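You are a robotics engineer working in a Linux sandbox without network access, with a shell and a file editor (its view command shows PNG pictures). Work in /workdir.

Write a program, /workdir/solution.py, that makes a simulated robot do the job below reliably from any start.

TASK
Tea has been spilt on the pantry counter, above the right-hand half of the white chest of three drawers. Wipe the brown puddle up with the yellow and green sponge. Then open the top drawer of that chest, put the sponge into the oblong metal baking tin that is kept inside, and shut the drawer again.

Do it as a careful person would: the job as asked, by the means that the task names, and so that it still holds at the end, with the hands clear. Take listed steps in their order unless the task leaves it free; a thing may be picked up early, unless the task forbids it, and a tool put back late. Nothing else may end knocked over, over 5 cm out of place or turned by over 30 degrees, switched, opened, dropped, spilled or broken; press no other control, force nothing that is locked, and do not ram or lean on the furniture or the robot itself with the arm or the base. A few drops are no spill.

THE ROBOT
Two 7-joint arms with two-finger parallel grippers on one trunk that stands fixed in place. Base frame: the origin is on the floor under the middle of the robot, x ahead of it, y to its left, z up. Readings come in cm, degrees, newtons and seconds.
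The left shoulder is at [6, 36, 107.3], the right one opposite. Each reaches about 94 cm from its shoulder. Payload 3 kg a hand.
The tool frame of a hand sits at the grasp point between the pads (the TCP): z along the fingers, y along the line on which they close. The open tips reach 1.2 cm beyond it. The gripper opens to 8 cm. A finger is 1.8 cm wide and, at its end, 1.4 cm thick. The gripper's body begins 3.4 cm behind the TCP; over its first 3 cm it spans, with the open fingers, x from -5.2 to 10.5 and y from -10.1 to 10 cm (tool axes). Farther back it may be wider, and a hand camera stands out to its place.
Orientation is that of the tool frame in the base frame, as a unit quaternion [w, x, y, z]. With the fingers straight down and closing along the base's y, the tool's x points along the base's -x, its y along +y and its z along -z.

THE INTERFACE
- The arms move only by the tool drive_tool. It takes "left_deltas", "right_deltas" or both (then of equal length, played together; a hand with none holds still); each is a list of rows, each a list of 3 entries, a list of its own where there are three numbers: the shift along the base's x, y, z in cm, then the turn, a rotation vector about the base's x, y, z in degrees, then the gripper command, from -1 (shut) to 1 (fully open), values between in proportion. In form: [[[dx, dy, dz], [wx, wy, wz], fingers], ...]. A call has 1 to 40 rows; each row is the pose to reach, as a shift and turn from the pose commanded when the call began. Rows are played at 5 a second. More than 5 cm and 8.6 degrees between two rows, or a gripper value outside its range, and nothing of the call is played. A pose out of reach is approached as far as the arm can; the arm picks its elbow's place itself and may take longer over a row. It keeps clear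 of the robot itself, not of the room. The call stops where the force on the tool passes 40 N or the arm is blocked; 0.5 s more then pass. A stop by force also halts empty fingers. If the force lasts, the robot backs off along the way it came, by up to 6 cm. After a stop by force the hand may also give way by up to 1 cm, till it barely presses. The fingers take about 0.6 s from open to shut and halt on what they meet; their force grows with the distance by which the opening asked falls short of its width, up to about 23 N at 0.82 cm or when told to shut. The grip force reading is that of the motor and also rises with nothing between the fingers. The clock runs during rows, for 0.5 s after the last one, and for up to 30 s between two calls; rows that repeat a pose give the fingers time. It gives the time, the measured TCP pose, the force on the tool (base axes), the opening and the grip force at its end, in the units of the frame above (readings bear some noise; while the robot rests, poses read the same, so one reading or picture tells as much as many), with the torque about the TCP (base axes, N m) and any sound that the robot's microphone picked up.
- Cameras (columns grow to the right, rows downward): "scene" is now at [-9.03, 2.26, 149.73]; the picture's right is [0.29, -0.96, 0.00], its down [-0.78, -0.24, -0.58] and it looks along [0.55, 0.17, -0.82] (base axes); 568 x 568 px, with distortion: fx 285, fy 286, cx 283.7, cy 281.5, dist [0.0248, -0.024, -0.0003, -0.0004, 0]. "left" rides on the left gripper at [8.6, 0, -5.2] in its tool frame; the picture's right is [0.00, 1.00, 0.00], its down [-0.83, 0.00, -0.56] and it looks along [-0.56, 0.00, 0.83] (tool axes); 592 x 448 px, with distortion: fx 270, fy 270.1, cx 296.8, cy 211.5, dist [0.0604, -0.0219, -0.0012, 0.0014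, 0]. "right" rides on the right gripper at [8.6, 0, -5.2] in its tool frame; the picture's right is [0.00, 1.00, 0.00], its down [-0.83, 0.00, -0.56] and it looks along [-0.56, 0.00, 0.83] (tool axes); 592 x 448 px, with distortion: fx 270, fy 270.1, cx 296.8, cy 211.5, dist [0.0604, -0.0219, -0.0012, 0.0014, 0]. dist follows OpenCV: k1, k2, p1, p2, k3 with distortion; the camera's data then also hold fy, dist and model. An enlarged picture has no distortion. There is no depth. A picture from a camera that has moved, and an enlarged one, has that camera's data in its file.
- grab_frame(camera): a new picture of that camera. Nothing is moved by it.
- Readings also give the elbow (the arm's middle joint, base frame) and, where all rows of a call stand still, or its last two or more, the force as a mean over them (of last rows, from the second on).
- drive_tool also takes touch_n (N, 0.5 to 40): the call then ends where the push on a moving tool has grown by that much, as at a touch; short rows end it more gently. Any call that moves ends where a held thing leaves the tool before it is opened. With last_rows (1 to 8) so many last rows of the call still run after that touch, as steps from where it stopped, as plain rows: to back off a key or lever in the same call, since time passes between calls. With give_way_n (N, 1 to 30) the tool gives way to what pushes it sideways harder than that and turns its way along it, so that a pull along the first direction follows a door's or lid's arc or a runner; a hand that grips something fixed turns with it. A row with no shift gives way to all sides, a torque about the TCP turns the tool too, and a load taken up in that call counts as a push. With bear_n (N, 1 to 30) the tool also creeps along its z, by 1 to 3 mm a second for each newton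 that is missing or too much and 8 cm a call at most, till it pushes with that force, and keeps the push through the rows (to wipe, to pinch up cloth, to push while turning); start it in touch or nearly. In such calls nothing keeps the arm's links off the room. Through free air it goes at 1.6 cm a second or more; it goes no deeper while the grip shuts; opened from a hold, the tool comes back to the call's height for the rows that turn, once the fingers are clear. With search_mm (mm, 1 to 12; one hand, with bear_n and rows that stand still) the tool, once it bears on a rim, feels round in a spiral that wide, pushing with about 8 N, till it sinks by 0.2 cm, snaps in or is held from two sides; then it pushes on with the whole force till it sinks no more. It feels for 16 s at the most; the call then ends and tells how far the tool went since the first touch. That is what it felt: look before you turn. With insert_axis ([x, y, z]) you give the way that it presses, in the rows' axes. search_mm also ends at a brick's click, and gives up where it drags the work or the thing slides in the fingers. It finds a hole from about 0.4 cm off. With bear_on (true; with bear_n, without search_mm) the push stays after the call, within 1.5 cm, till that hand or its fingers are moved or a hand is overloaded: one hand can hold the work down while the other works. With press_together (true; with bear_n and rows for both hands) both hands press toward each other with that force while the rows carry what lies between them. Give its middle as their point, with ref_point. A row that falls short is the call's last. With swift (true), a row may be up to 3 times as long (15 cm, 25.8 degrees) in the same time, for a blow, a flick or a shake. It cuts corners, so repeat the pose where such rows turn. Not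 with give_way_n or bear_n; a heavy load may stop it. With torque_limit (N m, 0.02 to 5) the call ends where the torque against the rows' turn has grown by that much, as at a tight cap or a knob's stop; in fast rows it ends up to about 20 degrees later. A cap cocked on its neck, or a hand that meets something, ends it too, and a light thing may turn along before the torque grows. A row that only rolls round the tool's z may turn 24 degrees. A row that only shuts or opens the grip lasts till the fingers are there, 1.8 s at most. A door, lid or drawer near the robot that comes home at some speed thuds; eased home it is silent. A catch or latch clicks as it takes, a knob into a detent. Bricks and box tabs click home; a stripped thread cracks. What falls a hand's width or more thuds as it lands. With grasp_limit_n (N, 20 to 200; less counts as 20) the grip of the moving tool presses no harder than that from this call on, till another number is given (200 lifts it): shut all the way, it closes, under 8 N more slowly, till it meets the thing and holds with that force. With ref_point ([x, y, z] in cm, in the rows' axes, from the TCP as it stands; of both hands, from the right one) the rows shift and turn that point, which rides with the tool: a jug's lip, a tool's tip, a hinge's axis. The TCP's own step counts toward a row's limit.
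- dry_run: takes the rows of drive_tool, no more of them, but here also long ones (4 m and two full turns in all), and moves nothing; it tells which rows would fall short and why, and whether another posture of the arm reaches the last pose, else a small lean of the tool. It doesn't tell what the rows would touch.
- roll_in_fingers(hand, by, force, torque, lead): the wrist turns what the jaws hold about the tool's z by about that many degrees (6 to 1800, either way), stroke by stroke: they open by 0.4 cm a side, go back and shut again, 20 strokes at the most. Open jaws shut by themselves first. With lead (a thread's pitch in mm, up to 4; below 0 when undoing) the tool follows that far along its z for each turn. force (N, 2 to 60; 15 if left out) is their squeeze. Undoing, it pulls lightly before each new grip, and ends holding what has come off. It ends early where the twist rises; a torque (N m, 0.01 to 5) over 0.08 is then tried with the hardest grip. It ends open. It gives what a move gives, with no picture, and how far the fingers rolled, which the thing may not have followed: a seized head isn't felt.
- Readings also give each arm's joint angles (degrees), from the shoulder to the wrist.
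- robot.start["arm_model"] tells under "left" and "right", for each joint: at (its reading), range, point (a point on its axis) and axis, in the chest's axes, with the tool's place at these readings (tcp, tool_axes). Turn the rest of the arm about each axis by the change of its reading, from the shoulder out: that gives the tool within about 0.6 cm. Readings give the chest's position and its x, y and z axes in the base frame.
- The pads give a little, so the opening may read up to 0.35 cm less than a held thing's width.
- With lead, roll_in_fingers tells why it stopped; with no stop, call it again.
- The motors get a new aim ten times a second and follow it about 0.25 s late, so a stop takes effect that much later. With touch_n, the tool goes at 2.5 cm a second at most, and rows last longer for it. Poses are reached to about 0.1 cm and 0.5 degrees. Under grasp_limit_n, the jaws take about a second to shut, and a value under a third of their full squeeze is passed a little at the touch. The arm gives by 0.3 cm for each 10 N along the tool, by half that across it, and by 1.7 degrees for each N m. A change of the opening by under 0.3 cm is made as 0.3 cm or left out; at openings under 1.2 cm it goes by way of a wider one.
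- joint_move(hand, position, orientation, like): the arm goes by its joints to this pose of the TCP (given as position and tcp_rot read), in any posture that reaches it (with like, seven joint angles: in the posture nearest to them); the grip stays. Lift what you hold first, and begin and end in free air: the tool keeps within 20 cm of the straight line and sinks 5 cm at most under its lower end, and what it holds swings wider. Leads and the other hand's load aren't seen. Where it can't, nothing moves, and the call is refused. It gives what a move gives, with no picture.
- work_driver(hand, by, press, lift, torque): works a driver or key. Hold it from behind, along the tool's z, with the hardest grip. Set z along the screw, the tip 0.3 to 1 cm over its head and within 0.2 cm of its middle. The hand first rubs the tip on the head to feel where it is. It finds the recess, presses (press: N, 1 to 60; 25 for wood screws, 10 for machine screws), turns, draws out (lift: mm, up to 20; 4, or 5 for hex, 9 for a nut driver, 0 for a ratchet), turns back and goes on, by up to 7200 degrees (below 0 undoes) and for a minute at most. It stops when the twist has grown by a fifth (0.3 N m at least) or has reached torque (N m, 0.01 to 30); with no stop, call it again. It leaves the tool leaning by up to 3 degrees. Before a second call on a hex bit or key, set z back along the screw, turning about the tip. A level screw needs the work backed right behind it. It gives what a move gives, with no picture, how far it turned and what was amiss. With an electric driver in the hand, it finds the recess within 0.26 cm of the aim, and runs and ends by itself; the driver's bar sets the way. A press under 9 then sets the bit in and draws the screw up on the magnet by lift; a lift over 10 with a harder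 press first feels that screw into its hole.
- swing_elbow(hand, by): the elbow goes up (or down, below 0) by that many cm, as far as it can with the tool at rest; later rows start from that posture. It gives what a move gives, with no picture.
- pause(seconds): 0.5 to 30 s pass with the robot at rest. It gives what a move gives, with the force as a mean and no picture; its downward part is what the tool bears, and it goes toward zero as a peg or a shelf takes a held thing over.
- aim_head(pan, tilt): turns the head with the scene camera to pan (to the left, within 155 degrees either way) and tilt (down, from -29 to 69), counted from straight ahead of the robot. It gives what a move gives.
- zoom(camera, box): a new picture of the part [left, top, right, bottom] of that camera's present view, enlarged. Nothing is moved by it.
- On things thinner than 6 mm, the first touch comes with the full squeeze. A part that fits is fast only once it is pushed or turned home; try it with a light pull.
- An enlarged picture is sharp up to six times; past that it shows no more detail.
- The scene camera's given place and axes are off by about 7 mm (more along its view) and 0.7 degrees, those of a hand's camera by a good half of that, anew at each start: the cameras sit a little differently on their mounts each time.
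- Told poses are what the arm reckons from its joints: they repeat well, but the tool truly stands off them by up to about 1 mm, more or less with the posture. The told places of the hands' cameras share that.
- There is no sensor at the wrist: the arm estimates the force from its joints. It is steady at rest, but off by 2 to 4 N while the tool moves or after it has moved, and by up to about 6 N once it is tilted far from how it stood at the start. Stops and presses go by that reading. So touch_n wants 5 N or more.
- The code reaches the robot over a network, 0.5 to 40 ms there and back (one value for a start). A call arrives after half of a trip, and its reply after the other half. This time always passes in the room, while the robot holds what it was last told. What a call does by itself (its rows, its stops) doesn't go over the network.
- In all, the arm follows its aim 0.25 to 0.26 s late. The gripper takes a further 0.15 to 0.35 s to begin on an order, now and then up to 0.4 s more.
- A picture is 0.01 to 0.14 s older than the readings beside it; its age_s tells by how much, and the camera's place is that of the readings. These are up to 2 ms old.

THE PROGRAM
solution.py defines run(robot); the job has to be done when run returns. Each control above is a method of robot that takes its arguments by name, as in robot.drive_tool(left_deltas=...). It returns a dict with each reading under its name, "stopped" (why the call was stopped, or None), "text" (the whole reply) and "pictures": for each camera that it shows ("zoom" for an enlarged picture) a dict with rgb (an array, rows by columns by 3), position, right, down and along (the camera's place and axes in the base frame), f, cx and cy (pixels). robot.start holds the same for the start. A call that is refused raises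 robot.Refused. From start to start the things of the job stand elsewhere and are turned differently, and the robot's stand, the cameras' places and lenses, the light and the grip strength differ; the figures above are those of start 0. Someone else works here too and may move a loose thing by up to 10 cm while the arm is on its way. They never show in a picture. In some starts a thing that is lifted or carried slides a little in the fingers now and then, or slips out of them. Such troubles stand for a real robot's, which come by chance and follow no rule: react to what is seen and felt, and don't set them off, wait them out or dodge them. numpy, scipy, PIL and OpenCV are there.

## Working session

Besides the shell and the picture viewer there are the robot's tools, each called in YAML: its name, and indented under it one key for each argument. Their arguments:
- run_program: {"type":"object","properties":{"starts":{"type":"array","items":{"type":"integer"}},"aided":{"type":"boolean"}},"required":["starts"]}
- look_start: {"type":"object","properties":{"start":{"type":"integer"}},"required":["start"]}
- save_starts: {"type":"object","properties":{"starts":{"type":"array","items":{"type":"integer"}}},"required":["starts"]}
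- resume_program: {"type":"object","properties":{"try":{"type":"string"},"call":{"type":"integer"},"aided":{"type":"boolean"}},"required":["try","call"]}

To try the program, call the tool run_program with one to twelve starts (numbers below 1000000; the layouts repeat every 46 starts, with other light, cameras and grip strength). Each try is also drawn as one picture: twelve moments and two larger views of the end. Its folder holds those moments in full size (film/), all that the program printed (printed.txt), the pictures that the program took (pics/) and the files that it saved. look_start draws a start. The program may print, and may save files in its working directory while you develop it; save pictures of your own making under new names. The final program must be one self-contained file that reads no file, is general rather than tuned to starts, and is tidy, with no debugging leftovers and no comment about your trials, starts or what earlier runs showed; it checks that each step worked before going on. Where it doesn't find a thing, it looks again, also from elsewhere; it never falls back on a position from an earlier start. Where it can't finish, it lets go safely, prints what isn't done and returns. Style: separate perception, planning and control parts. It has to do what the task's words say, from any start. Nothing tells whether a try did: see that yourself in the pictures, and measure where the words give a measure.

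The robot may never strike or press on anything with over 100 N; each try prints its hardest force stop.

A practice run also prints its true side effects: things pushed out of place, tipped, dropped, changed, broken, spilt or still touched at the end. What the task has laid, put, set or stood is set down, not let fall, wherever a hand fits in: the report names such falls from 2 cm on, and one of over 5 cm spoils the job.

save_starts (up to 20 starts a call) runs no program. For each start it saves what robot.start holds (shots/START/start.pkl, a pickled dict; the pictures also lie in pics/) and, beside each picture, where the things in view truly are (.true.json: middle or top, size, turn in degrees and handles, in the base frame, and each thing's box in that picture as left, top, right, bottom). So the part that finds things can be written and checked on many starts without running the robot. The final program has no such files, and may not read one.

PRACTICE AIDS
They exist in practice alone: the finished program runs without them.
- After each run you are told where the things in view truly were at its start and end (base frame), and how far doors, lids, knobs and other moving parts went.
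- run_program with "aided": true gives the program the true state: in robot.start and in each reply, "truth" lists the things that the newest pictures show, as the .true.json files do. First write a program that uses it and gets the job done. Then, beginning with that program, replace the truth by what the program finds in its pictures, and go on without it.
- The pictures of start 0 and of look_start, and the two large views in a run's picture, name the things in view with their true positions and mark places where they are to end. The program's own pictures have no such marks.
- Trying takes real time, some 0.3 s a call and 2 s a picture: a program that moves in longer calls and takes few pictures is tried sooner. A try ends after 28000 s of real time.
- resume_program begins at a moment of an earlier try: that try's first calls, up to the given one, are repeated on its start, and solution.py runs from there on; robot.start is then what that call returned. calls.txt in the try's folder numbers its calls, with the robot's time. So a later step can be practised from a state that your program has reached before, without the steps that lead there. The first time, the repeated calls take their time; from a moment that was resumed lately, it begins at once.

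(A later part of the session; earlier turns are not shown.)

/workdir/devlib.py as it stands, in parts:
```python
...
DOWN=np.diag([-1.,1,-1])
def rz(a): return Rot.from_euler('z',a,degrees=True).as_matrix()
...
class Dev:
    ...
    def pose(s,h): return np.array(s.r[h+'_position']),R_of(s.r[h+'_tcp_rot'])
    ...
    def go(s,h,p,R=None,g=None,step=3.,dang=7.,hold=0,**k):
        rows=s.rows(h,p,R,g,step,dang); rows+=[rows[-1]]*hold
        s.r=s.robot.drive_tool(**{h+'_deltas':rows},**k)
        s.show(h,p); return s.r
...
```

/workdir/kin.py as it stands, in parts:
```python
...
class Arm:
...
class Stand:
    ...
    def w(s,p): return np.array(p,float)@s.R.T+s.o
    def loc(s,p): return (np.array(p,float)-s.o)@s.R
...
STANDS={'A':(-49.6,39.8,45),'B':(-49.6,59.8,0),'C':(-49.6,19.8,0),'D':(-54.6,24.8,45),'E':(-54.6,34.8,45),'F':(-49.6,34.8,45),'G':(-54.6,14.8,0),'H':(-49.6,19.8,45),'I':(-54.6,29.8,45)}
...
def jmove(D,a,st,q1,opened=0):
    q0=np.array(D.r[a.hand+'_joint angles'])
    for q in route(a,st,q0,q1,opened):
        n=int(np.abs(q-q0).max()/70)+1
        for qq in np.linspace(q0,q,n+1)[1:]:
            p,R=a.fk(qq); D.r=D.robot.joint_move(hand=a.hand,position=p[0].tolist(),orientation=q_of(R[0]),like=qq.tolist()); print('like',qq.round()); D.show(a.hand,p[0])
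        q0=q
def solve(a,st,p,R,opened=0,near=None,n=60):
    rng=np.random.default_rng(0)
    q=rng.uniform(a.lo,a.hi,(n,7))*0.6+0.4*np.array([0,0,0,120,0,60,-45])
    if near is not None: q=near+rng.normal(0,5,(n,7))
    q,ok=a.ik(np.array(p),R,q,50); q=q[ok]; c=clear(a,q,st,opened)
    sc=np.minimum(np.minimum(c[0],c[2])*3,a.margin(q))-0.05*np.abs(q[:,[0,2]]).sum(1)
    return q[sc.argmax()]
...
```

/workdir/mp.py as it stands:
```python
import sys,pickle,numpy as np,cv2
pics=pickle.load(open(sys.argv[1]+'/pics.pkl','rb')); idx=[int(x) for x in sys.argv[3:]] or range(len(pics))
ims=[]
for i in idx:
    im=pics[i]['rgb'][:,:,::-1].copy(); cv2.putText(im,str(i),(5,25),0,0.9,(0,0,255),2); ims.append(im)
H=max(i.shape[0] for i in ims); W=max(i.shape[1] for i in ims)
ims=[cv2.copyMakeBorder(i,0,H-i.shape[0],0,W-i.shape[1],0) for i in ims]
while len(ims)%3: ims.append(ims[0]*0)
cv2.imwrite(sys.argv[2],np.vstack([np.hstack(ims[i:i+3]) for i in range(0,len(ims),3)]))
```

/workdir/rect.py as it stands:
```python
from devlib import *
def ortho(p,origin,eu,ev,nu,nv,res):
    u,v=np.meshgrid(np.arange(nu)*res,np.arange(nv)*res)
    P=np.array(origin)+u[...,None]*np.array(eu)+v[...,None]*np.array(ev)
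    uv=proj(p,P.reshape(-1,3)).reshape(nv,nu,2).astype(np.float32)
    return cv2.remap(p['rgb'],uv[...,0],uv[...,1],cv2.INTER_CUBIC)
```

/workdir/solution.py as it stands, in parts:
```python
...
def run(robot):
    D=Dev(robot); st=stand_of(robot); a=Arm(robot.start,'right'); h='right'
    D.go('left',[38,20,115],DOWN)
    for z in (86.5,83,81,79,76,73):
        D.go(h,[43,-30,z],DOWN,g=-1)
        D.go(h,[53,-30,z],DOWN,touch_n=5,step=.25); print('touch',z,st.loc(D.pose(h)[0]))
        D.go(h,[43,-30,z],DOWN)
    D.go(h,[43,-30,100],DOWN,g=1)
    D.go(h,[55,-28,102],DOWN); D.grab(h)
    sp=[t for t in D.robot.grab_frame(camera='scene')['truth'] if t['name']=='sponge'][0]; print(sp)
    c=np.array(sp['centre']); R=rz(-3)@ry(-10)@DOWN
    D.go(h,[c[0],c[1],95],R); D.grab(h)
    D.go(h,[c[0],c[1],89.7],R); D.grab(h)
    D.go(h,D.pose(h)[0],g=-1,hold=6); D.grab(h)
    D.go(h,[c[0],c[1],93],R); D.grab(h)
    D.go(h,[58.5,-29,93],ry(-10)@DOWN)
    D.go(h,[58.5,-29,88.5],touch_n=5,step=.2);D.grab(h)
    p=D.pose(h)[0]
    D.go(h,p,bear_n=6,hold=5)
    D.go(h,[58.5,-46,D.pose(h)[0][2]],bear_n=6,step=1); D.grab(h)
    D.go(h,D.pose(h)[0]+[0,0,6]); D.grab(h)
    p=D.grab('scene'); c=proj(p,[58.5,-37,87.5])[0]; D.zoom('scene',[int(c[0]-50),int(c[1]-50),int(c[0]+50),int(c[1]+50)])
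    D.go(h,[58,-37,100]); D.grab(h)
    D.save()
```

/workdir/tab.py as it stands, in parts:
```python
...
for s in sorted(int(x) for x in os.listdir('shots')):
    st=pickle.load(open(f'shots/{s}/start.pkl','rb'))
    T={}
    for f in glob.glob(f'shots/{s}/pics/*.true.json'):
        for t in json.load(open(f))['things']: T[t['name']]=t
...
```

run_program:
  starts: [2]
  aided: true

```text
start 2: the program crashed; ended at 14 s after 6 calls; force stops 0; side effects: spare sponge was laid on the spill, not wiped over it; picture: runs/009_start2/film.png
truly, at the start (base frame, cm): sponge middle [57.3, -24.8, 89.1]; top pantry drawer middle [65.6, -19.9, 67.0], slid to 0.0 (shut 0.0, open 29.6); loaf pan middle [74.6, -41.8, 64.4], turned 180.0 degrees; black tea box middle [65.4, 3.5, 90.3], turned -175.0 degrees; chai tea box middle [65.4, 13.0, 90.3], turned 179.0 degrees; kettle lid middle [78.0, -34.1, 109.0], turned to -0.0 degrees (shut 0.0, open 82.0); wooden tray middle [70.7, 1.5, 90.4], turned -180.0 degrees; rice cooker cook button middle [74.4, -57.2, 100.0], slid to -0.0 (shut 0.0, open 0.3); kettle middle [75.2, -34.0, 98.9], turned 180.0 degrees; toaster cancel button middle [52.1, -72.8, 91.3], slid to -0.0 (shut 0.0, open 0.2); toaster browning dial middle [46.4, -74.7, 91.3], turned to 100.0 degrees (shut 0.0, open 250.0); lemon tea box middle [76.2, 3.5, 90.3], turned -178.0 degrees; mint tea box middle [76.2, 13.0, 90.3], turned 176.0 degrees; rice cooker stop button middle [80.4, -56.5, 100.0], slid to -0.0 (shut 0.0, open 0.3); kettle switch middle [72.8, -24.3, 91.3], turned to 0.0 degrees (shut 0.0, open 14.0); rice cooker lid middle [79.0, -69.9, 112.5], turned to -0.0 degrees (shut 0.0, open 88.0)
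truly, at the end (base frame, cm): sponge middle [57.8, -24.7, 89.1]; top pantry drawer middle [65.6, -19.9, 67.0], slid to 0.0 (shut 0.0, open 29.6); peppermint box middle [61.2, -20.3, 64.9], turned -90.0 degrees; garlic bulb middle [66.5, -28.7, 62.8], turned -86.0 degrees; kettle switch middle [72.8, -24.3, 91.3], turned to 0.0 degrees (shut 0.0, open 14.0); rooibos box middle [61.1, -11.2, 64.9], turned -89.0 degrees; peppermint box middle [68.9, -20.7, 64.9], turned -93.0 degrees; kettle middle [75.2, -34.0, 98.9], turned 180.0 degrees; kettle base middle [78.3, -34.0, 88.6], turned 180.0 degrees; rooibos box middle [68.6, -11.0, 64.9], turned -91.0 degrees; chai tea box middle [65.4, 13.0, 90.3], turned 179.0 degrees; green tea box middle [60.6, -1.4, 64.9], turned -91.0 degrees; black tea box middle [65.4, 3.5, 90.3], turned -175.0 degrees; green tea box middle [68.0, -1.4, 64.9], turned -92.0 degrees; wooden tray middle [70.7, 1.5, 90.4], turned -180.0 degrees; kettle lid middle [78.0, -34.1, 109.0], turned to -0.0 degrees (shut 0.0, open 82.0)
truly, parts that move: top pantry drawer slides from 0 (shut) to 296 (open) mm: 0 at the start, 0 to 0 on the way, 0 at the end; kettle lid turns from 0 (shut) to 82 (open) degrees: -0 at the start, -0 to -0 on the way, -0 at the end; rice cooker cook button slides from 0 (shut) to 3 (open) mm: -0 at the start, -0 to -0 on the way, -0 at the end; toaster cancel button slides from 0 (shut) to 2 (open) mm: -0 at the start, -0 to -0 on the way, -0 at the end; toaster browning dial turns from 0 (shut) to 250 (open) degrees: 100 at the start, 100 to 100 on the way, 100 at the end; rice cooker stop button slides from 0 (shut) to 3 (open) mm: -0 at the start, -0 to -0 on the way, -0 at the end; kettle switch turns from 0 (shut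) to 14 (open) degrees: 0 at the start, 0 to 0 on the way, 0 at the end; rice cooker lid turns from 0 (shut) to 88 (open) degrees: -0 at the start, -0 to -0 on the way, -0 at the end
1.7 left [ 38  20 115] -> [37.98, 20.03, 114.94] F [0.8, -1.7, 0.4] w 8.01 0.2 q [7.0, -38.4, 15.6, 141.5, 10.1, 76.0, 16.9] elbow [-7.6, 35.41, 137.01] None {}
4.4 right [ 43.  -30.   86.5] -> [43.01, -30.01, 86.56] F [-0.3, -1.8, -0.5] w 0.0 17.3 q [-0.9, -3.8, 10.5, 160.7, 1.5, 23.4, 8.3] elbow [11.99, -34.6, 139.4] None {}
12.1 right [ 53.  -30.   86.5] -> [51.36, -29.96, 86.46] F [-1.1, -1.1, -0.3] w 0.0 16.7 q [-1.8, 7.3, 9.0, 145.9, -2.9, 26.7, 9.8] elbow [18.1, -35.09, 137.61] stopped in row 36 (right hand): the force on the tool changed by as much as was asked; the commanded pose now lies on the row's line, as far along as the tool got {'stopped in row 36 (right hand)': "the force on the tool changed by as much as was asked; the commanded pose now lies on the row's line, as far along as the tool got"}
touch 86.5 [  1.76 -10.11  86.46]
13.2 right [ 43.  -30.   86.5] -> [42.99, -30.05, 86.52] F [0.3, -1.3, 0.2] w 0.0 17.9 q [-0.7, -3.9, 10.3, 161.0, 1.8, 22.8, 7.6] elbow [11.9, -34.57, 139.42] None {}
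14.1 right [ 43 -30  83] -> [43.0, -29.96, 83.01] F [0.9, -0.8, 0.7] w 0.0 17.8 q [-1.1, 3.6, 9.9, 160.4, -2.2, 16.1, 11.0] elbow [16.1, -34.82, 138.31] None {}
Traceback (most recent call last):
  File "solution.py", line 8, in run
    D.go(h,[53,-30,z],DOWN,touch_n=5,step=.25); print('touch',z,st.loc(D.pose(h)[0]))
    ~~~~^^^^^^^^^^^^^^^^^^^^^^^^^^^^^^^^^^^^^^
  File "/workdir/devlib.py", line 22, in go
    s.r=s.robot.drive_tool(**{h+'_deltas':rows},**k)
        ~~~~~~~~~~~~~~~~~~^^^^^^^^^^^^^^^^^^^^^^^^^^
Refused: the rows must be a list of 1 to 40 entries
```

```bash
cd /workdir; sed -i 's/D.go(h,\[43,-30,z\],DOWN,g=-1)/D.go(h,[45,-42,z],DOWN,g=-1)/; s/D.go(h,\[53,-30,z\],DOWN,touch_n=5,step=.25)/D.go(h,[53,-42,z],DOWN,touch_n=5,step=.25)/; s/D.go(h,\[43,-30,z\],DOWN)/D.go(h,[45,-42,z],DOWN)/; s/(86.5,83,81,79,76,73)/(86.5,83.5,82,80,78,75)/; s/D.go(h,\[43,-30,100\]/D.go(h,[43,-40,100]/' solution.py; grep -n "42" solution.py
```

```text
7:        D.go(h,[45,-42,z],DOWN,g=-1)
8:        D.go(h,[53,-42,z],DOWN,touch_n=5,step=.25); print('touch',z,st.loc(D.pose(h)[0]))
9:        D.go(h,[45,-42,z],DOWN)
```

run_program:
  starts: [2]
  aided: true

```text
start 2: the program ran to its end; ended at 59 s after 43 calls; force stops 0; side effects: spare sponge is still touched; picture: runs/010_start2/film.png
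truly, at the start (base frame, cm): sponge middle [57.3, -24.8, 89.1]; top pantry drawer middle [65.6, -19.9, 67.0], slid to 0.0 (shut 0.0, open 29.6); loaf pan middle [74.6, -41.8, 64.4], turned 180.0 degrees; black tea box middle [65.4, 3.5, 90.3], turned -175.0 degrees; chai tea box middle [65.4, 13.0, 90.3], turned 179.0 degrees; kettle lid middle [78.0, -34.1, 109.0], turned to -0.0 degrees (shut 0.0, open 82.0); wooden tray middle [70.7, 1.5, 90.4], turned -180.0 degrees; rice cooker cook button middle [74.4, -57.2, 100.0], slid to -0.0 (shut 0.0, open 0.3); kettle middle [75.2, -34.0, 98.9], turned 180.0 degrees; toaster cancel button middle [52.1, -72.8, 91.3], slid to -0.0 (shut 0.0, open 0.2); toaster browning dial middle [46.4, -74.7, 91.3], turned to 100.0 degrees (shut 0.0, open 250.0); lemon tea box middle [76.2, 3.5, 90.3], turned -178.0 degrees; mint tea box middle [76.2, 13.0, 90.3], turned 176.0 degrees; rice cooker stop button middle [80.4, -56.5, 100.0], slid to -0.0 (shut 0.0, open 0.3); kettle switch middle [72.8, -24.3, 91.3], turned to 0.0 degrees (shut 0.0, open 14.0); rice cooker lid middle [79.0, -69.9, 112.5], turned to -0.0 degrees (shut 0.0, open 88.0)
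truly, at the end (base frame, cm): sponge middle [58.0, -37.0, 99.3]; top pantry drawer middle [65.6, -19.9, 67.0], slid to -0.0 (shut 0.0, open 29.6); loaf pan middle [74.6, -41.8, 64.4], turned 180.0 degrees; kettle middle [75.2, -34.0, 98.9], turned 180.0 degrees; kettle switch middle [72.8, -24.3, 91.3], turned to 0.0 degrees (shut 0.0, open 14.0); kettle lid middle [78.0, -34.1, 109.0], turned to -0.0 degrees (shut 0.0, open 82.0); kettle base middle [78.3, -34.0, 88.6], turned 180.0 degrees; rice cooker cook button middle [74.4, -57.2, 100.0], slid to -0.0 (shut 0.0, open 0.3); rice cooker stop button middle [80.4, -56.5, 100.0], slid to -0.0 (shut 0.0, open 0.3); kettle cord middle [86.7, -27.6, 89.7]; chai tea box middle [65.4, 13.0, 90.3], turned 179.0 degrees; garlic bulb middle [66.5, -28.7, 62.8], turned -86.0 degrees; peppermint box middle [61.2, -20.3, 64.9], turned -90.0 degrees; rice cooker middle [79.0, -70.0, 98.3], turned -173.0 degrees; peppermint box middle [68.9, -20.7, 64.9], turned -93.0 degrees; black tea box middle [65.4, 3.5, 90.3], turned -175.0 degrees
truly, parts that move: top pantry drawer slides from 0 (shut) to 296 (open) mm: 0 at the start, 0 to 0 on the way, -0 at the end; kettle lid turns from 0 (shut) to 82 (open) degrees: -0 at the start, -0 to -0 on the way, -0 at the end; rice cooker cook button slides from 0 (shut) to 3 (open) mm: -0 at the start, -0 to -0 on the way, -0 at the end; toaster cancel button slides from 0 (shut) to 2 (open) mm: -0 at the start, -0 to -0 on the way, -0 at the end; toaster browning dial turns from 0 (shut) to 250 (open) degrees: 100 at the start, 100 to 100 on the way, 100 at the end; rice cooker stop button slides from 0 (shut) to 3 (open) mm: -0 at the start, -0 to -0 on the way, -0 at the end; kettle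 switch turns from 0 (shut) to 14 (open) degrees: 0 at the start, 0 to 0 on the way, 0 at the end; rice cooker lid turns from 0 (shut) to 88 (open) degrees: -0 at the start, -0 to -0 on the way, -0 at the end
 {}
38.9 right [ 55 -28 102] -> [55.04, -27.98, 101.92] F [0.8, -1.2, -0.1] w 8.01 0.1 q [1.2, -5.0, 8.0, 132.4, 0.7, 52.8, 9.0] elbow [11.38, -34.7, 139.49] None {}
{'name': 'sponge', 'centre': [57.3, -24.8, 89.1], 'corners': [[61.6, -28.0, 89.2], [61.9, -22.0, 87.8], [52.9, -21.6, 87.8], [52.7, -27.6, 87.8]], 'top_z': 90.7}
40.0 right [ 57.3 -24.8  95. ] -> [57.25, -24.77, 95.03] F [1.4, -1.4, 0.5] w 8.01 0.0 q [2.7, 2.6, 9.9, 138.2, -6.5, 29.6, 20.5] elbow [15.5, -34.09, 138.48] None {}
41.0 right [ 57.3 -24.8  89.7] -> [57.3, -24.84, 89.74] F [0.3, -1.2, 0.7] w 8.01 0.0 q [3.2, 9.6, 8.6, 139.1, -11.1, 21.8, 24.5] elbow [19.19, -34.0, 137.09] None {}
43.9 right [ 57.3 -24.8  89.7] -> [57.31, -24.83, 89.76] F [0.4, -1.3, 2.1] w 2.02 24.8 q [3.1, 9.6, 8.7, 138.9, -10.7, 22.2, 24.2] elbow [19.19, -34.0, 137.09] None {'left_mean force': [-0.08, -1.13, 0.53], 'right_mean force': [0.3, -1.59, 1.77]}
44.8 right [ 57.3 -24.8  93. ] -> [57.31, -24.89, 92.84] F [1.4, -0.4, -1.1] w 2.02 24.4 q [2.7, 5.3, 9.5, 138.7, -7.9, 26.6, 22.0] elbow [17.01, -34.11, 137.98] None {}
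45.8 right [ 58.5 -29.   93. ] -> [58.45, -28.94, 93.09] F [0.9, -0.4, 0.2] w 2.02 24.3 q [-0.7, 5.6, 8.3, 138.1, -3.9, 26.4, 11.3] elbow [17.21, -35.01, 138.0] None {}
50.4 right [ 58.5 -29.   88.5] -> [58.59, -28.98, 89.62] F [-0.3, -0.8, 2.2] w 2.05 24.4 q [-0.3, 10.3, 7.5, 138.3, -6.0, 21.6, 12.9] elbow [19.71, -35.01, 136.91] stopped in row 20 (right hand): the force on the tool changed by as much as was asked; the commanded pose now lies on the row's line, as far along as the tool got {'stopped in row 20 (right hand)': "the force on the tool changed by as much as was asked; the commanded pose now lies on the row's line, as far along as the tool got"}
52.1 right [ 58.6 -29.   89.6] -> [58.62, -28.95, 89.53] F [-1.6, -1.3, 5.2] w 2.05 25.1 q [-0.2, 10.5, 7.4, 138.2, -6.2, 21.4, 13.0] elbow [19.8, -35.0, 136.9] None {'left_mean force': [-0.16, -1.06, -0.42], 'right_mean force': [-1.1, -1.04, 4.58]}
56.2 right [ 58.5 -46.   89.5] -> [58.56, -45.79, 89.5] F [1.8, 3.8, 7.3] w 2.05 24.7 q [-15.4, 11.0, 4.6, 137.6, 3.5, 21.5, -13.9] elbow [19.79, -39.11, 136.79] None {}
57.1 right [ 58.6 -45.8  95.5] -> [58.45, -46.07, 95.21] F [0.4, -0.9, -1.1] w 2.02 24.8 q [-15.4, 3.7, 4.3, 136.5, 3.5, 30.0, -13.7] elbow [16.02, -38.1, 138.3] None {}
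58.5 right [ 58 -37 100] -> [58.0, -36.96, 100.01] F [1.2, -1.7, -1.3] w 2.02 24.8 q [-10.1, -3.7, 9.0, 137.3, 1.4, 36.3, -1.9] elbow [12.21, -35.8, 139.41] None {}
```

```bash
cd /workdir; grep -E "^touch" runs/010_start2/printed.txt; python3 mp.py runs/010_start2 v/a.png 0 1 2 3 4 6 7 9 10
```

```text
touch 86.5 [  1.77 -22.13  86.49]
touch 83.5 [  0.89 -22.13  83.52]
touch 82 [ -2.49 -22.14  82.04]
touch 80 [ -2.5  -22.11  79.96]
touch 78 [ -2.5  -22.21  78.06]
touch 75 [ -2.4  -22.13  74.97]
```

View /workdir/v/a.png

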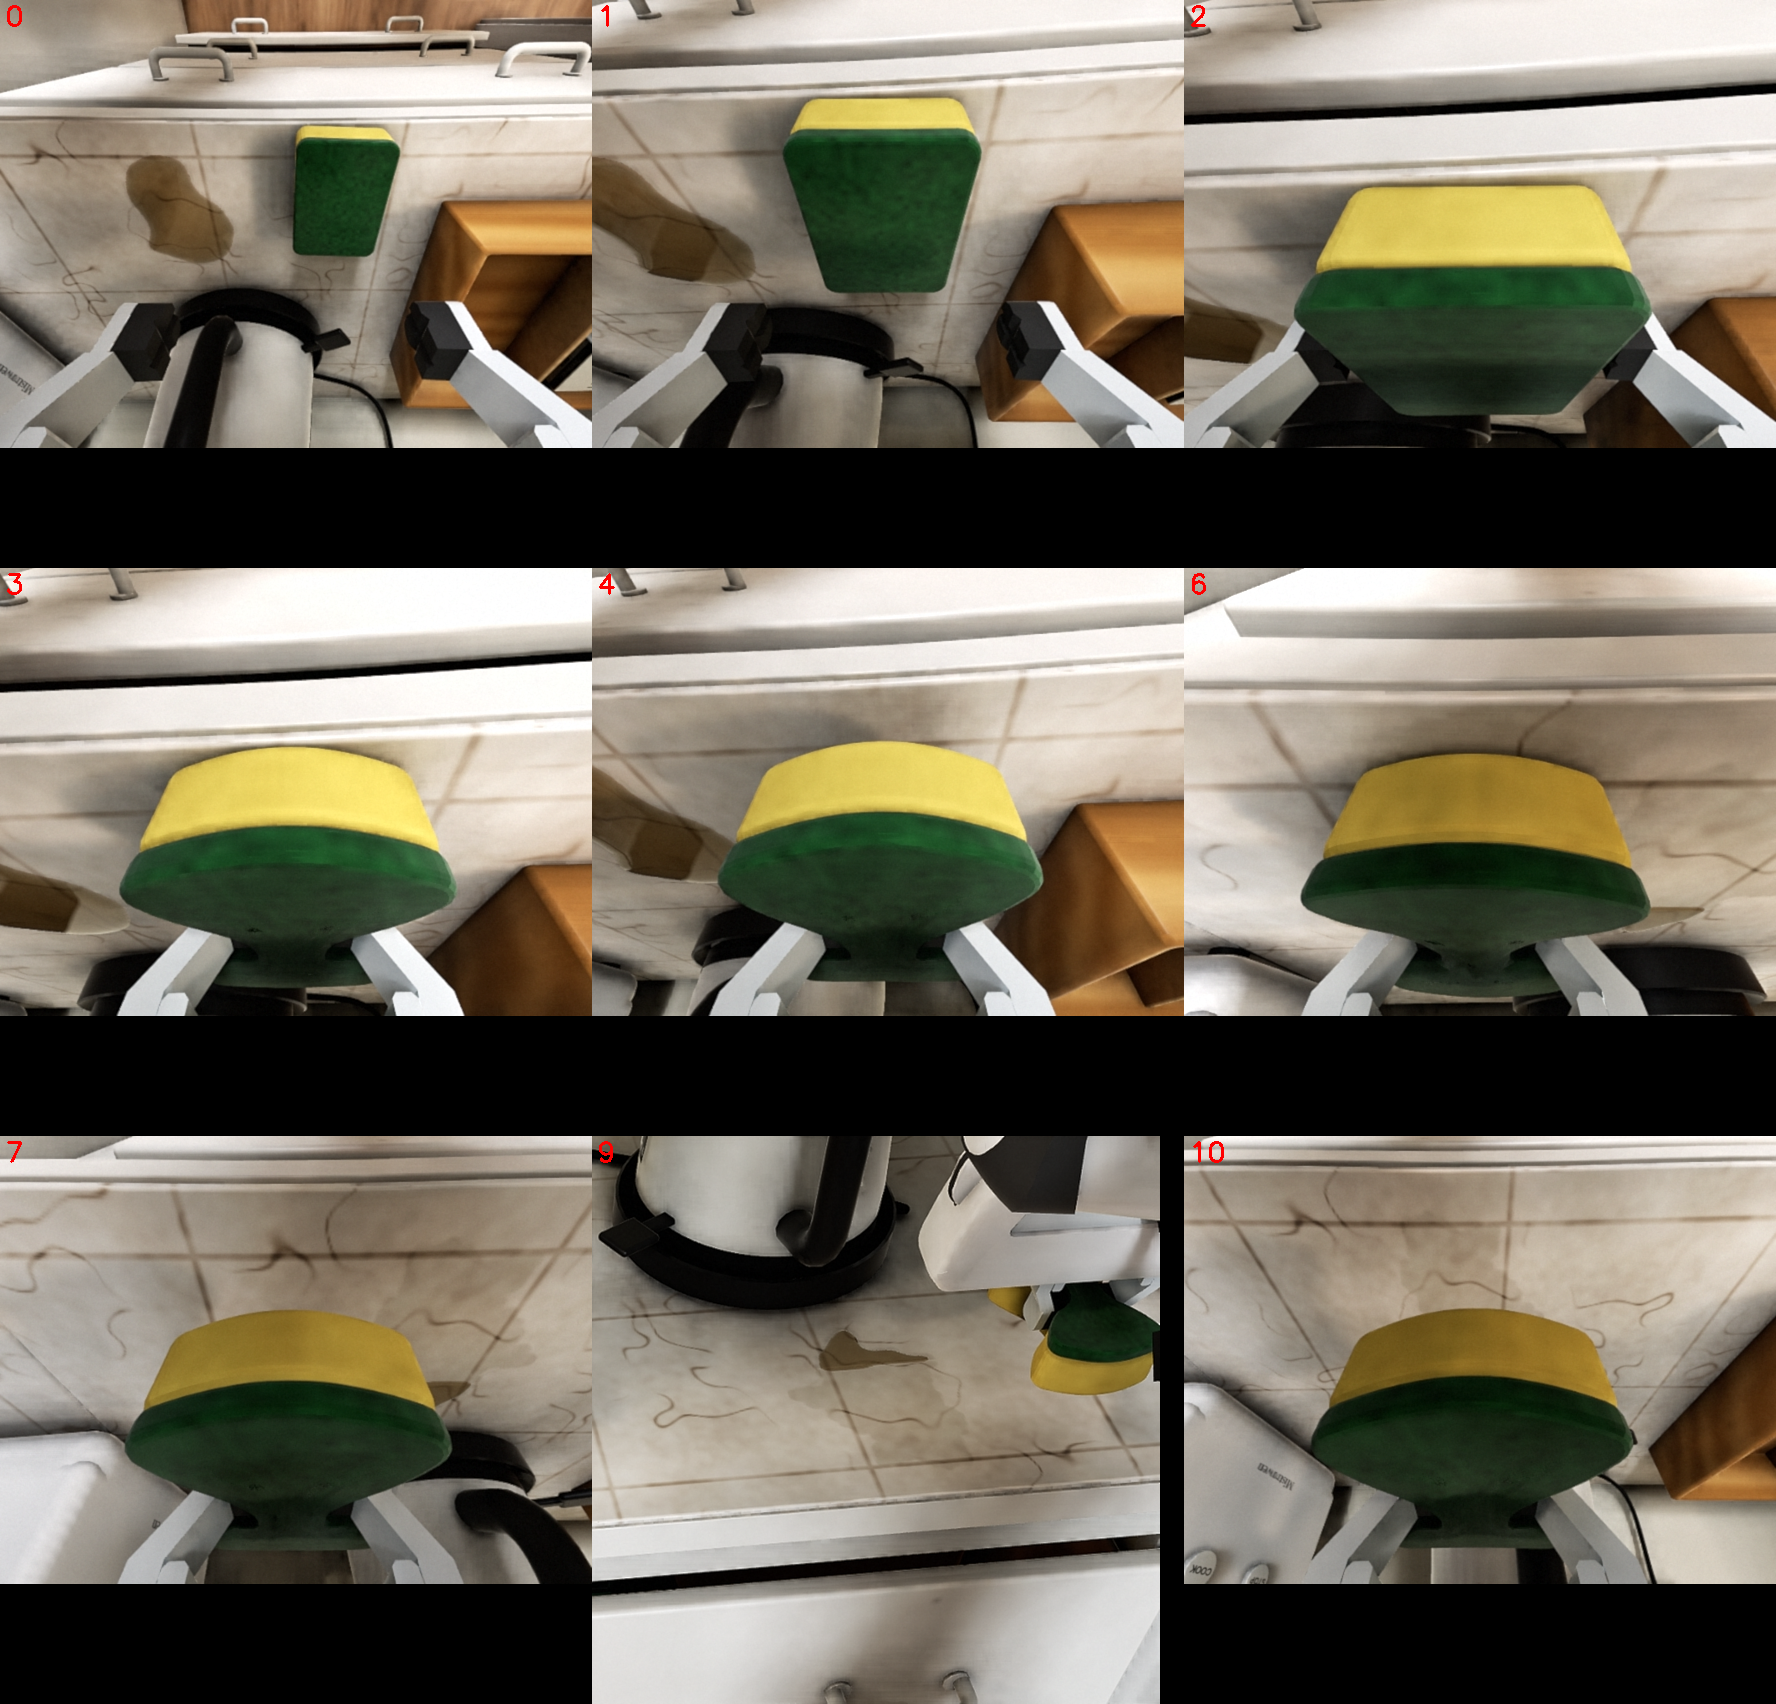

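```bash
cd /workdir; cat runs/008_start5/calls.txt | head -16; cat > solution.py <<'E'
import sys; sys.path.insert(0,'/workdir')
from kin import *
def run(robot):
    D=Dev(robot); st=Stand(*STANDS['E']); h='right'; D.show=lambda *a:None
    D.g['left']=1; op=28.76; R=st.R@DOWN
    a=Arm(pickle.load(open('/workdir/shots/5/start.pkl','rb')),'right')
    q=solve(a,st,st.w([-op-8,-20.3,88]),R,op); jmove(D,a,st,q,op)
    def probe(p0,p1):
        D.go(h,st.w(p0),R,g=-1); D.go(h,st.w(p1),R,touch_n=5,step=.25); p=st.loc(D.pose(h)[0]); s=bool(D.r['stopped']); D.go(h,st.w(p0),R); return p,s
    top=79
    for x in (-7.5,-6,-5,-4,-3,3,4,5,6,7,8,9,10,11):
        n=2.65+.9-op+x
        D.go(h,st.w([n,-20.3,83]),R)
        p,s=probe([n,-20.3,77.5],[n,-20.3,69.5]) if abs(x)>2.5 else None
        print('under x',x,'h',round(top-p[2],2),s); D.go(h,st.w([n,-20.3,83]),R)
    D.go(h,st.w([-op-8,-20.3,83]),R)
    for hh,dy in [(4.5,0),(5.5,0),(7,0),(8.5,0),(10,0),(12,0),(14,0),(16,0),(6,6),(6,8),(6,10),(6,13),(6,-6),(6,-8)]:
        p,s=probe([-op-7.5,-20.3+dy,70.2-hh],[-op-1,-20.3+dy,70.2-hh])
        print('side h',hh,'dy',dy,'x',round(-op-.6-p[0],2),s,D.r['right_joint angles'])
E
```

```text
1 2.4 s drive_tool
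2 4.2 s joint_move
3 6.1 s joint_move
4 8.0 s joint_move
5 9.1 s aim_head
6 10.7 s drive_tool
7 13.0 s drive_tool
8 14.9 s drive_tool
9 14.9 s grab_frame
10 27.1 s drive_tool
11 29.7 s drive_tool
12 30.7 s drive_tool
13 32.8 s drive_tool
14 35.0 s joint_move
15 37.2 s joint_move
16 37.2 s grab_frame
```

```bash
cd /workdir; sed -i 's/\[n,-20.3,/[n,-8,/g' solution.py; sed -i 's/    D.go(h,st.w(\[-op-8,-20.3,83\]),R)/    D.go(h,st.w([-op-8,-20.3,83]),R)/' solution.py
```

```text
(no output)
```

resume_program:
  try: "runs/008_start5"
  call: 13

```text
start 5: the program ran to its end; ended at 243 s after 115 calls; force stops 0; side effects: spare sponge was laid on the spill, not wiped over it; picture: runs/011_start5/film.png
truly, at the start (base frame, cm): sponge middle [69.8, 18.0, 89.1]; top pantry drawer middle [74.5, 25.3, 67.0], slid to 0.0 (shut 0.0, open 29.6); loaf pan middle [96.4, 16.1, 64.4], turned -135.0 degrees; black tea box middle [57.9, 41.7, 90.3], turned -130.0 degrees; wooden tray middle [63.1, 44.0, 90.4], turned -135.0 degrees; lemon tea box middle [65.5, 49.3, 90.3], turned -133.0 degrees; chai tea box middle [51.2, 48.4, 90.3], turned -136.0 degrees; mint tea box middle [58.8, 56.0, 90.3], turned -139.0 degrees; kettle switch middle [82.8, 27.2, 91.3], turned to 0.0 degrees (shut 0.0, open 14.0); kettle lid middle [93.3, 24.0, 109.0], turned to -0.0 degrees (shut 0.0, open 82.0); kettle plug middle [91.9, 48.1, 103.0], turned -45.0 degrees; kettle middle [91.3, 22.0, 98.9], turned -135.0 degrees; kettle cord middle [94.9, 34.7, 89.7]; kettle base middle [93.5, 24.3, 88.6], turned -135.0 degrees
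truly, at the end (base frame, cm): sponge middle [69.8, 18.0, 89.1]; top pantry drawer middle [56.8, 7.5, 67.0], slid to 25.08 (shut 0.0, open 29.6); loaf pan middle [78.7, -1.7, 64.4], turned -135.0 degrees; baking cupboard door middle [67.6, -40.8, 40.6], turned to 0.0 degrees (shut 0.0, open 105.0); baking cupboard latch middle [47.9, -57.5, 73.3], turned to -0.0 degrees (shut 0.0, open 90.0); garlic bulb middle [63.6, 2.2, 62.8], turned -37.0 degrees; peppermint box middle [54.0, 4.1, 64.9], turned -45.0 degrees; chai tea box middle [51.2, 48.4, 90.3], turned -136.0 degrees; black tea box middle [57.9, 41.7, 90.3], turned -130.0 degrees; peppermint box middle [59.8, 9.3, 64.9], turned -47.0 degrees; garlic bulb middle [69.3, 8.2, 62.9], turned -48.0 degrees; rooibos box middle [47.5, 10.4, 64.9], turned -44.0 degrees; wooden tray middle [63.1, 44.0, 90.4], turned -135.0 degrees; mint tea box middle [58.8, 56.0, 90.3], turned -139.0 degrees
truly, parts that move: top pantry drawer slides from 0 (shut) to 296 (open) mm: 0 at the start, 0 to 294.4 on the way, 250.8 at the end; kettle switch turns from 0 (shut) to 14 (open) degrees: 0 at the start, 0 to 0 on the way, 0 at the end; kettle lid turns from 0 (shut) to 82 (open) degrees: -0 at the start, -0 to -0 on the way, -0 at the end; rice cooker cook button slides from 0 (shut) to 3 (open) mm: -0 at the start, -0 to -0 on the way, -0 at the end; toaster cancel button slides from 0 (shut) to 2 (open) mm: -0 at the start, -0 to -0 on the way, -0 at the end; toaster browning dial turns from 0 (shut) to 250 (open) degrees: 100 at the start, 100 to 100 on the way, 100 at the end; middle pantry drawer slides from 0 (shut) to 296 (open) mm: 0 at the start, 0 to 0 on the way, 0 at the end; baking cupboard door turns from 0 (shut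) to 105 (open) degrees: 0 at the start, 0 to 0 on the way, 0 at the end
like [ -4.   5.  11. 148.  64.  44. -51.]
like [ -0.   6.  12. 144.  -2.  30. -31.]
under x -7.5 h 9.41 False
under x -6 h 9.61 False
under x -5 h 4.04 True
under x -4 h 4.04 True
under x -3 h 4.0 True
under x 3 h 5.36 True
under x 4 h 7.65 True
under x 5 h 7.28 True
under x 6 h 6.86 True
under x 7 h 5.68 True
under x 8 h 5.01 True
under x 9 h 4.48 True
under x 10 h 4.45 True
under x 11 h 5.24 True
side h 4.5 dy 0 x 5.09 True [6.5, 44.1, 2.4, 132.1, -17.6, 4.4, -19.6]
side h 5.5 dy 0 x 5.06 True [8.2, 45.9, 0.9, 131.4, -17.5, 2.7, -18.4]
side h 7 dy 0 x 5.02 True [8.5, 48.6, 0.6, 129.7, -17.5, 1.8, -18.4]
side h 8.5 dy 0 x 2.72 True [8.9, 51.0, 0.2, 128.1, -17.5, 1.0, -18.3]
side h 10 dy 0 x 3.93 True [9.1, 53.7, 0.0, 126.3, -17.7, 0.0, -18.5]
side h 12 dy 0 x 4.92 True [9.7, 57.2, -0.5, 123.9, -17.4, -1.2, -18.0]
side h 14 dy 0 x 4.94 True [9.9, 60.6, -0.7, 121.2, -17.3, -2.0, -18.0]
side h 16 dy 0 x 0.63 False [10.2, 64.0, -0.8, 118.2, -17.3, -2.5, -18.2]
side h 6 dy 6 x 0.6 True [16.4, 45.4, -0.7, 136.3, -15.8, -1.9, -13.4]
side h 6 dy 8 x 0.42 False [19.4, 45.3, -1.1, 137.6, -15.0, -3.1, -11.5]
side h 6 dy 10 x 0.35 False [22.3, 45.1, -1.4, 138.9, -14.1, -4.2, -9.7]
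side h 6 dy 13 x 0.43 False [26.8, 44.8, -1.7, 140.5, -12.5, -5.5, -7.0]
side h 6 dy -6 x 0.72 True [0.2, 48.6, 3.1, 124.7, -19.2, 6.9, -24.1]
side h 6 dy -8 x 0.32 False [-2.2, 49.5, 3.8, 122.1, -19.3, 8.7, -26.0]
```

```bash
cd /workdir; cat > solution.py <<'E'
import sys; sys.path.insert(0,'/workdir')
from kin import *
def run(robot):
    D=Dev(robot); st=Stand(*STANDS['D']); h='right'; D.show=lambda *a:None
    D.go('left',[35,35,122],DOWN)
    op=0; R=st.R@DOWN
    a=Arm(robot.start,'right')
    q=solve(a,st,st.w([-op-10,-20.3,88]),R,op); jmove(D,a,st,q,op)
    def probe(p0,p1):
        D.go(h,st.w(p0),R,g=-1); D.go(h,st.w(p1),R,touch_n=5,step=.25); p=st.loc(D.pose(h)[0]); s=bool(D.r['stopped']); D.go(h,st.w(p0),R); return p,s
    for hh,dy in [(6,0),(6,5),(6,6),(6,7),(6,8),(6,9),(6,11),(6,13),(6,-5),(6,-6),(6,-7),(7.5,0),(8,0),(8.5,0),(9.5,0),(11,0),(13,0)]:
        p,s=probe([-op-7.5,-20.3+dy,70.2-hh],[-op-1,-20.3+dy,70.2-hh])
        print('side h',hh,'dy',dy,'x',round(-op-.6-p[0],2),s,D.r['right_joint angles'])
E
cat > pud.py <<'E'
from kin import *
from rect import ortho
import json,glob
def truth(s):
    T={}
    for f in glob.glob(f'shots/{s}/pics/*.true.json'):
        for t in json.load(open(f))['things']: T[t['name']]=t
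    d=T['top pantry drawer']; ang=np.degrees(np.arctan2(-d['axis'][1],-d['axis'][0])); hm=np.mean(d['handles'],0)*[1,1,0]; o=-rz(ang).T@hm
    return T,Stand(o[0],o[1],ang)
if __name__=='__main__':
    ims=[]
    for s in range(34):
        T,st=truth(s); S=pickle.load(open(f'shots/{s}/start.pkl','rb'))
        im=ortho(S['pictures']['scene'],st.w([25,10,87.5]),st.R@[0,-1,0],st.R@[-1,0,0],280,175,1/7)[:,:,::-1].copy()
        for n in (5,10,15,20): cv2.line(im,(0,(25-n)*7),(8,(25-n)*7),(0,0,255),1); cv2.line(im,(270,(25-n)*7),(280,(25-n)*7),(0,0,255),1)
        cv2.putText(im,str(s),(12,20),0,0.7,(0,0,255),2); ims.append(im)
    ims+=[ims[0]*0]*2
    cv2.imwrite('v/a.png',np.vstack([np.hstack(ims[i:i+6]) for i in range(0,36,6)]))
E
python3 pud.py
```

```text
(no output)
```

run_program:
  starts: [3]

```text
start 3: the program ran to its end; ended at 98 s after 53 calls; force stops 0; side effects: spare sponge was laid on the spill, not wiped over it; picture: runs/012_start3/film.png
truly, at the start (base frame, cm): sponge middle [65.3, 24.3, 89.1]; top pantry drawer middle [67.5, 32.3, 67.0], slid to 0.0 (shut 0.0, open 29.6); loaf pan middle [89.4, 23.2, 64.4], turned -135.0 degrees; chai tea box middle [44.1, 55.4, 90.3], turned -136.0 degrees; black tea box middle [50.8, 48.7, 90.3], turned -130.0 degrees; wooden tray middle [56.0, 51.1, 90.4], turned -135.0 degrees; mint tea box middle [51.7, 63.1, 90.3], turned -139.0 degrees; lemon tea box middle [58.5, 56.4, 90.3], turned -133.0 degrees; kettle switch middle [75.7, 34.2, 91.3], turned to 0.0 degrees (shut 0.0, open 14.0)
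truly, at the end (base frame, cm): sponge middle [65.3, 24.3, 89.1]; top pantry drawer middle [67.5, 32.3, 67.0], slid to -0.0 (shut 0.0, open 29.6); loaf pan middle [89.4, 23.2, 64.4], turned -135.0 degrees; peppermint box middle [70.4, 34.2, 64.9], turned -48.0 degrees; middle pantry drawer middle [67.3, 32.2, 42.3], slid to 0.0 (shut 0.0, open 29.6); black tea box middle [50.8, 48.7, 90.3], turned -130.0 degrees; chai tea box middle [44.1, 55.4, 90.3], turned -136.0 degrees; baking cupboard door middle [60.6, -33.7, 40.6], turned to 0.0 degrees (shut 0.0, open 105.0); rooibos box middle [63.4, 40.7, 64.9], turned -46.0 degrees; wooden tray middle [56.0, 51.1, 90.4], turned -135.0 degrees; lemon tea box middle [58.5, 56.4, 90.3], turned -133.0 degrees
truly, parts that move: top pantry drawer slides from 0 (shut) to 296 (open) mm: 0 at the start, 0 to 0.2 on the way, -0 at the end; kettle switch turns from 0 (shut) to 14 (open) degrees: 0 at the start, 0 to 0 on the way, 0 at the end; toaster cancel button slides from 0 (shut) to 2 (open) mm: -0 at the start, -0 to -0 on the way, -0 at the end; toaster browning dial turns from 0 (shut) to 250 (open) degrees: 100 at the start, 100 to 100 on the way, 100 at the end; rice cooker cook button slides from 0 (shut) to 3 (open) mm: -0 at the start, -0 to -0 on the way, -0 at the end; middle pantry drawer slides from 0 (shut) to 296 (open) mm: 0 at the start, 0 to 0 on the way, 0 at the end; baking cupboard door turns from 0 (shut) to 105 (open) degrees: 0 at the start, 0 to 0 on the way, 0 at the end
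like [ 31.  35.   1.  97.  -1.  48. -13.]
side h 6 dy 0 x 5.02 True [30.9, 67.8, 1.6, 77.0, -2.6, 35.3, -11.3]
side h 6 dy 5 x 5.06 True [35.0, 66.3, 1.6, 80.7, -2.9, 32.8, -6.9]
side h 6 dy 6 x 3.77 True [35.1, 66.2, 2.1, 80.6, -2.7, 33.2, -6.5]
side h 6 dy 7 x 1.83 True [36.1, 65.9, 2.1, 81.3, -3.2, 32.6, -5.4]
side h 6 dy 8 x 1.94 True [37.0, 65.8, 2.0, 81.6, -3.5, 32.7, -4.3]
side h 6 dy 9 x 1.91 True [37.5, 65.4, 2.4, 82.4, -3.5, 31.9, -3.4]
side h 6 dy 11 x 1.95 True [39.0, 65.5, 2.5, 82.6, -3.9, 31.7, -2.0]
side h 6 dy 13 x 1.88 True [40.6, 65.3, 2.7, 82.7, -4.0, 32.0, -0.2]
side h 6 dy -5 x 4.96 True [25.9, 70.2, 3.1, 72.1, -4.2, 38.1, -14.7]
side h 6 dy -6 x 4.24 True [25.6, 70.6, 2.7, 71.5, -4.6, 37.8, -14.9]
side h 6 dy -7 x 1.28 True [25.0, 71.8, 2.7, 68.0, -4.7, 42.3, -15.6]
side h 7.5 dy 0 x 5.08 True [29.9, 70.2, 2.9, 74.9, -5.0, 35.2, -10.0]
side h 8 dy 0 x 4.99 True [29.9, 71.1, 2.9, 74.2, -5.1, 35.1, -10.0]
side h 8.5 dy 0 x 2.7 True [30.0, 71.6, 2.8, 74.0, -5.4, 34.3, -9.7]
side h 9.5 dy 0 x 2.85 True [29.9, 73.3, 3.0, 72.2, -5.3, 34.7, -9.4]
side h 11 dy 0 x 4.13 True [29.8, 76.1, 3.2, 69.4, -5.5, 34.9, -10.1]
side h 13 dy 0 x 4.1 True [29.7, 80.2, 3.3, 64.8, -5.4, 35.7, -10.2]
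```

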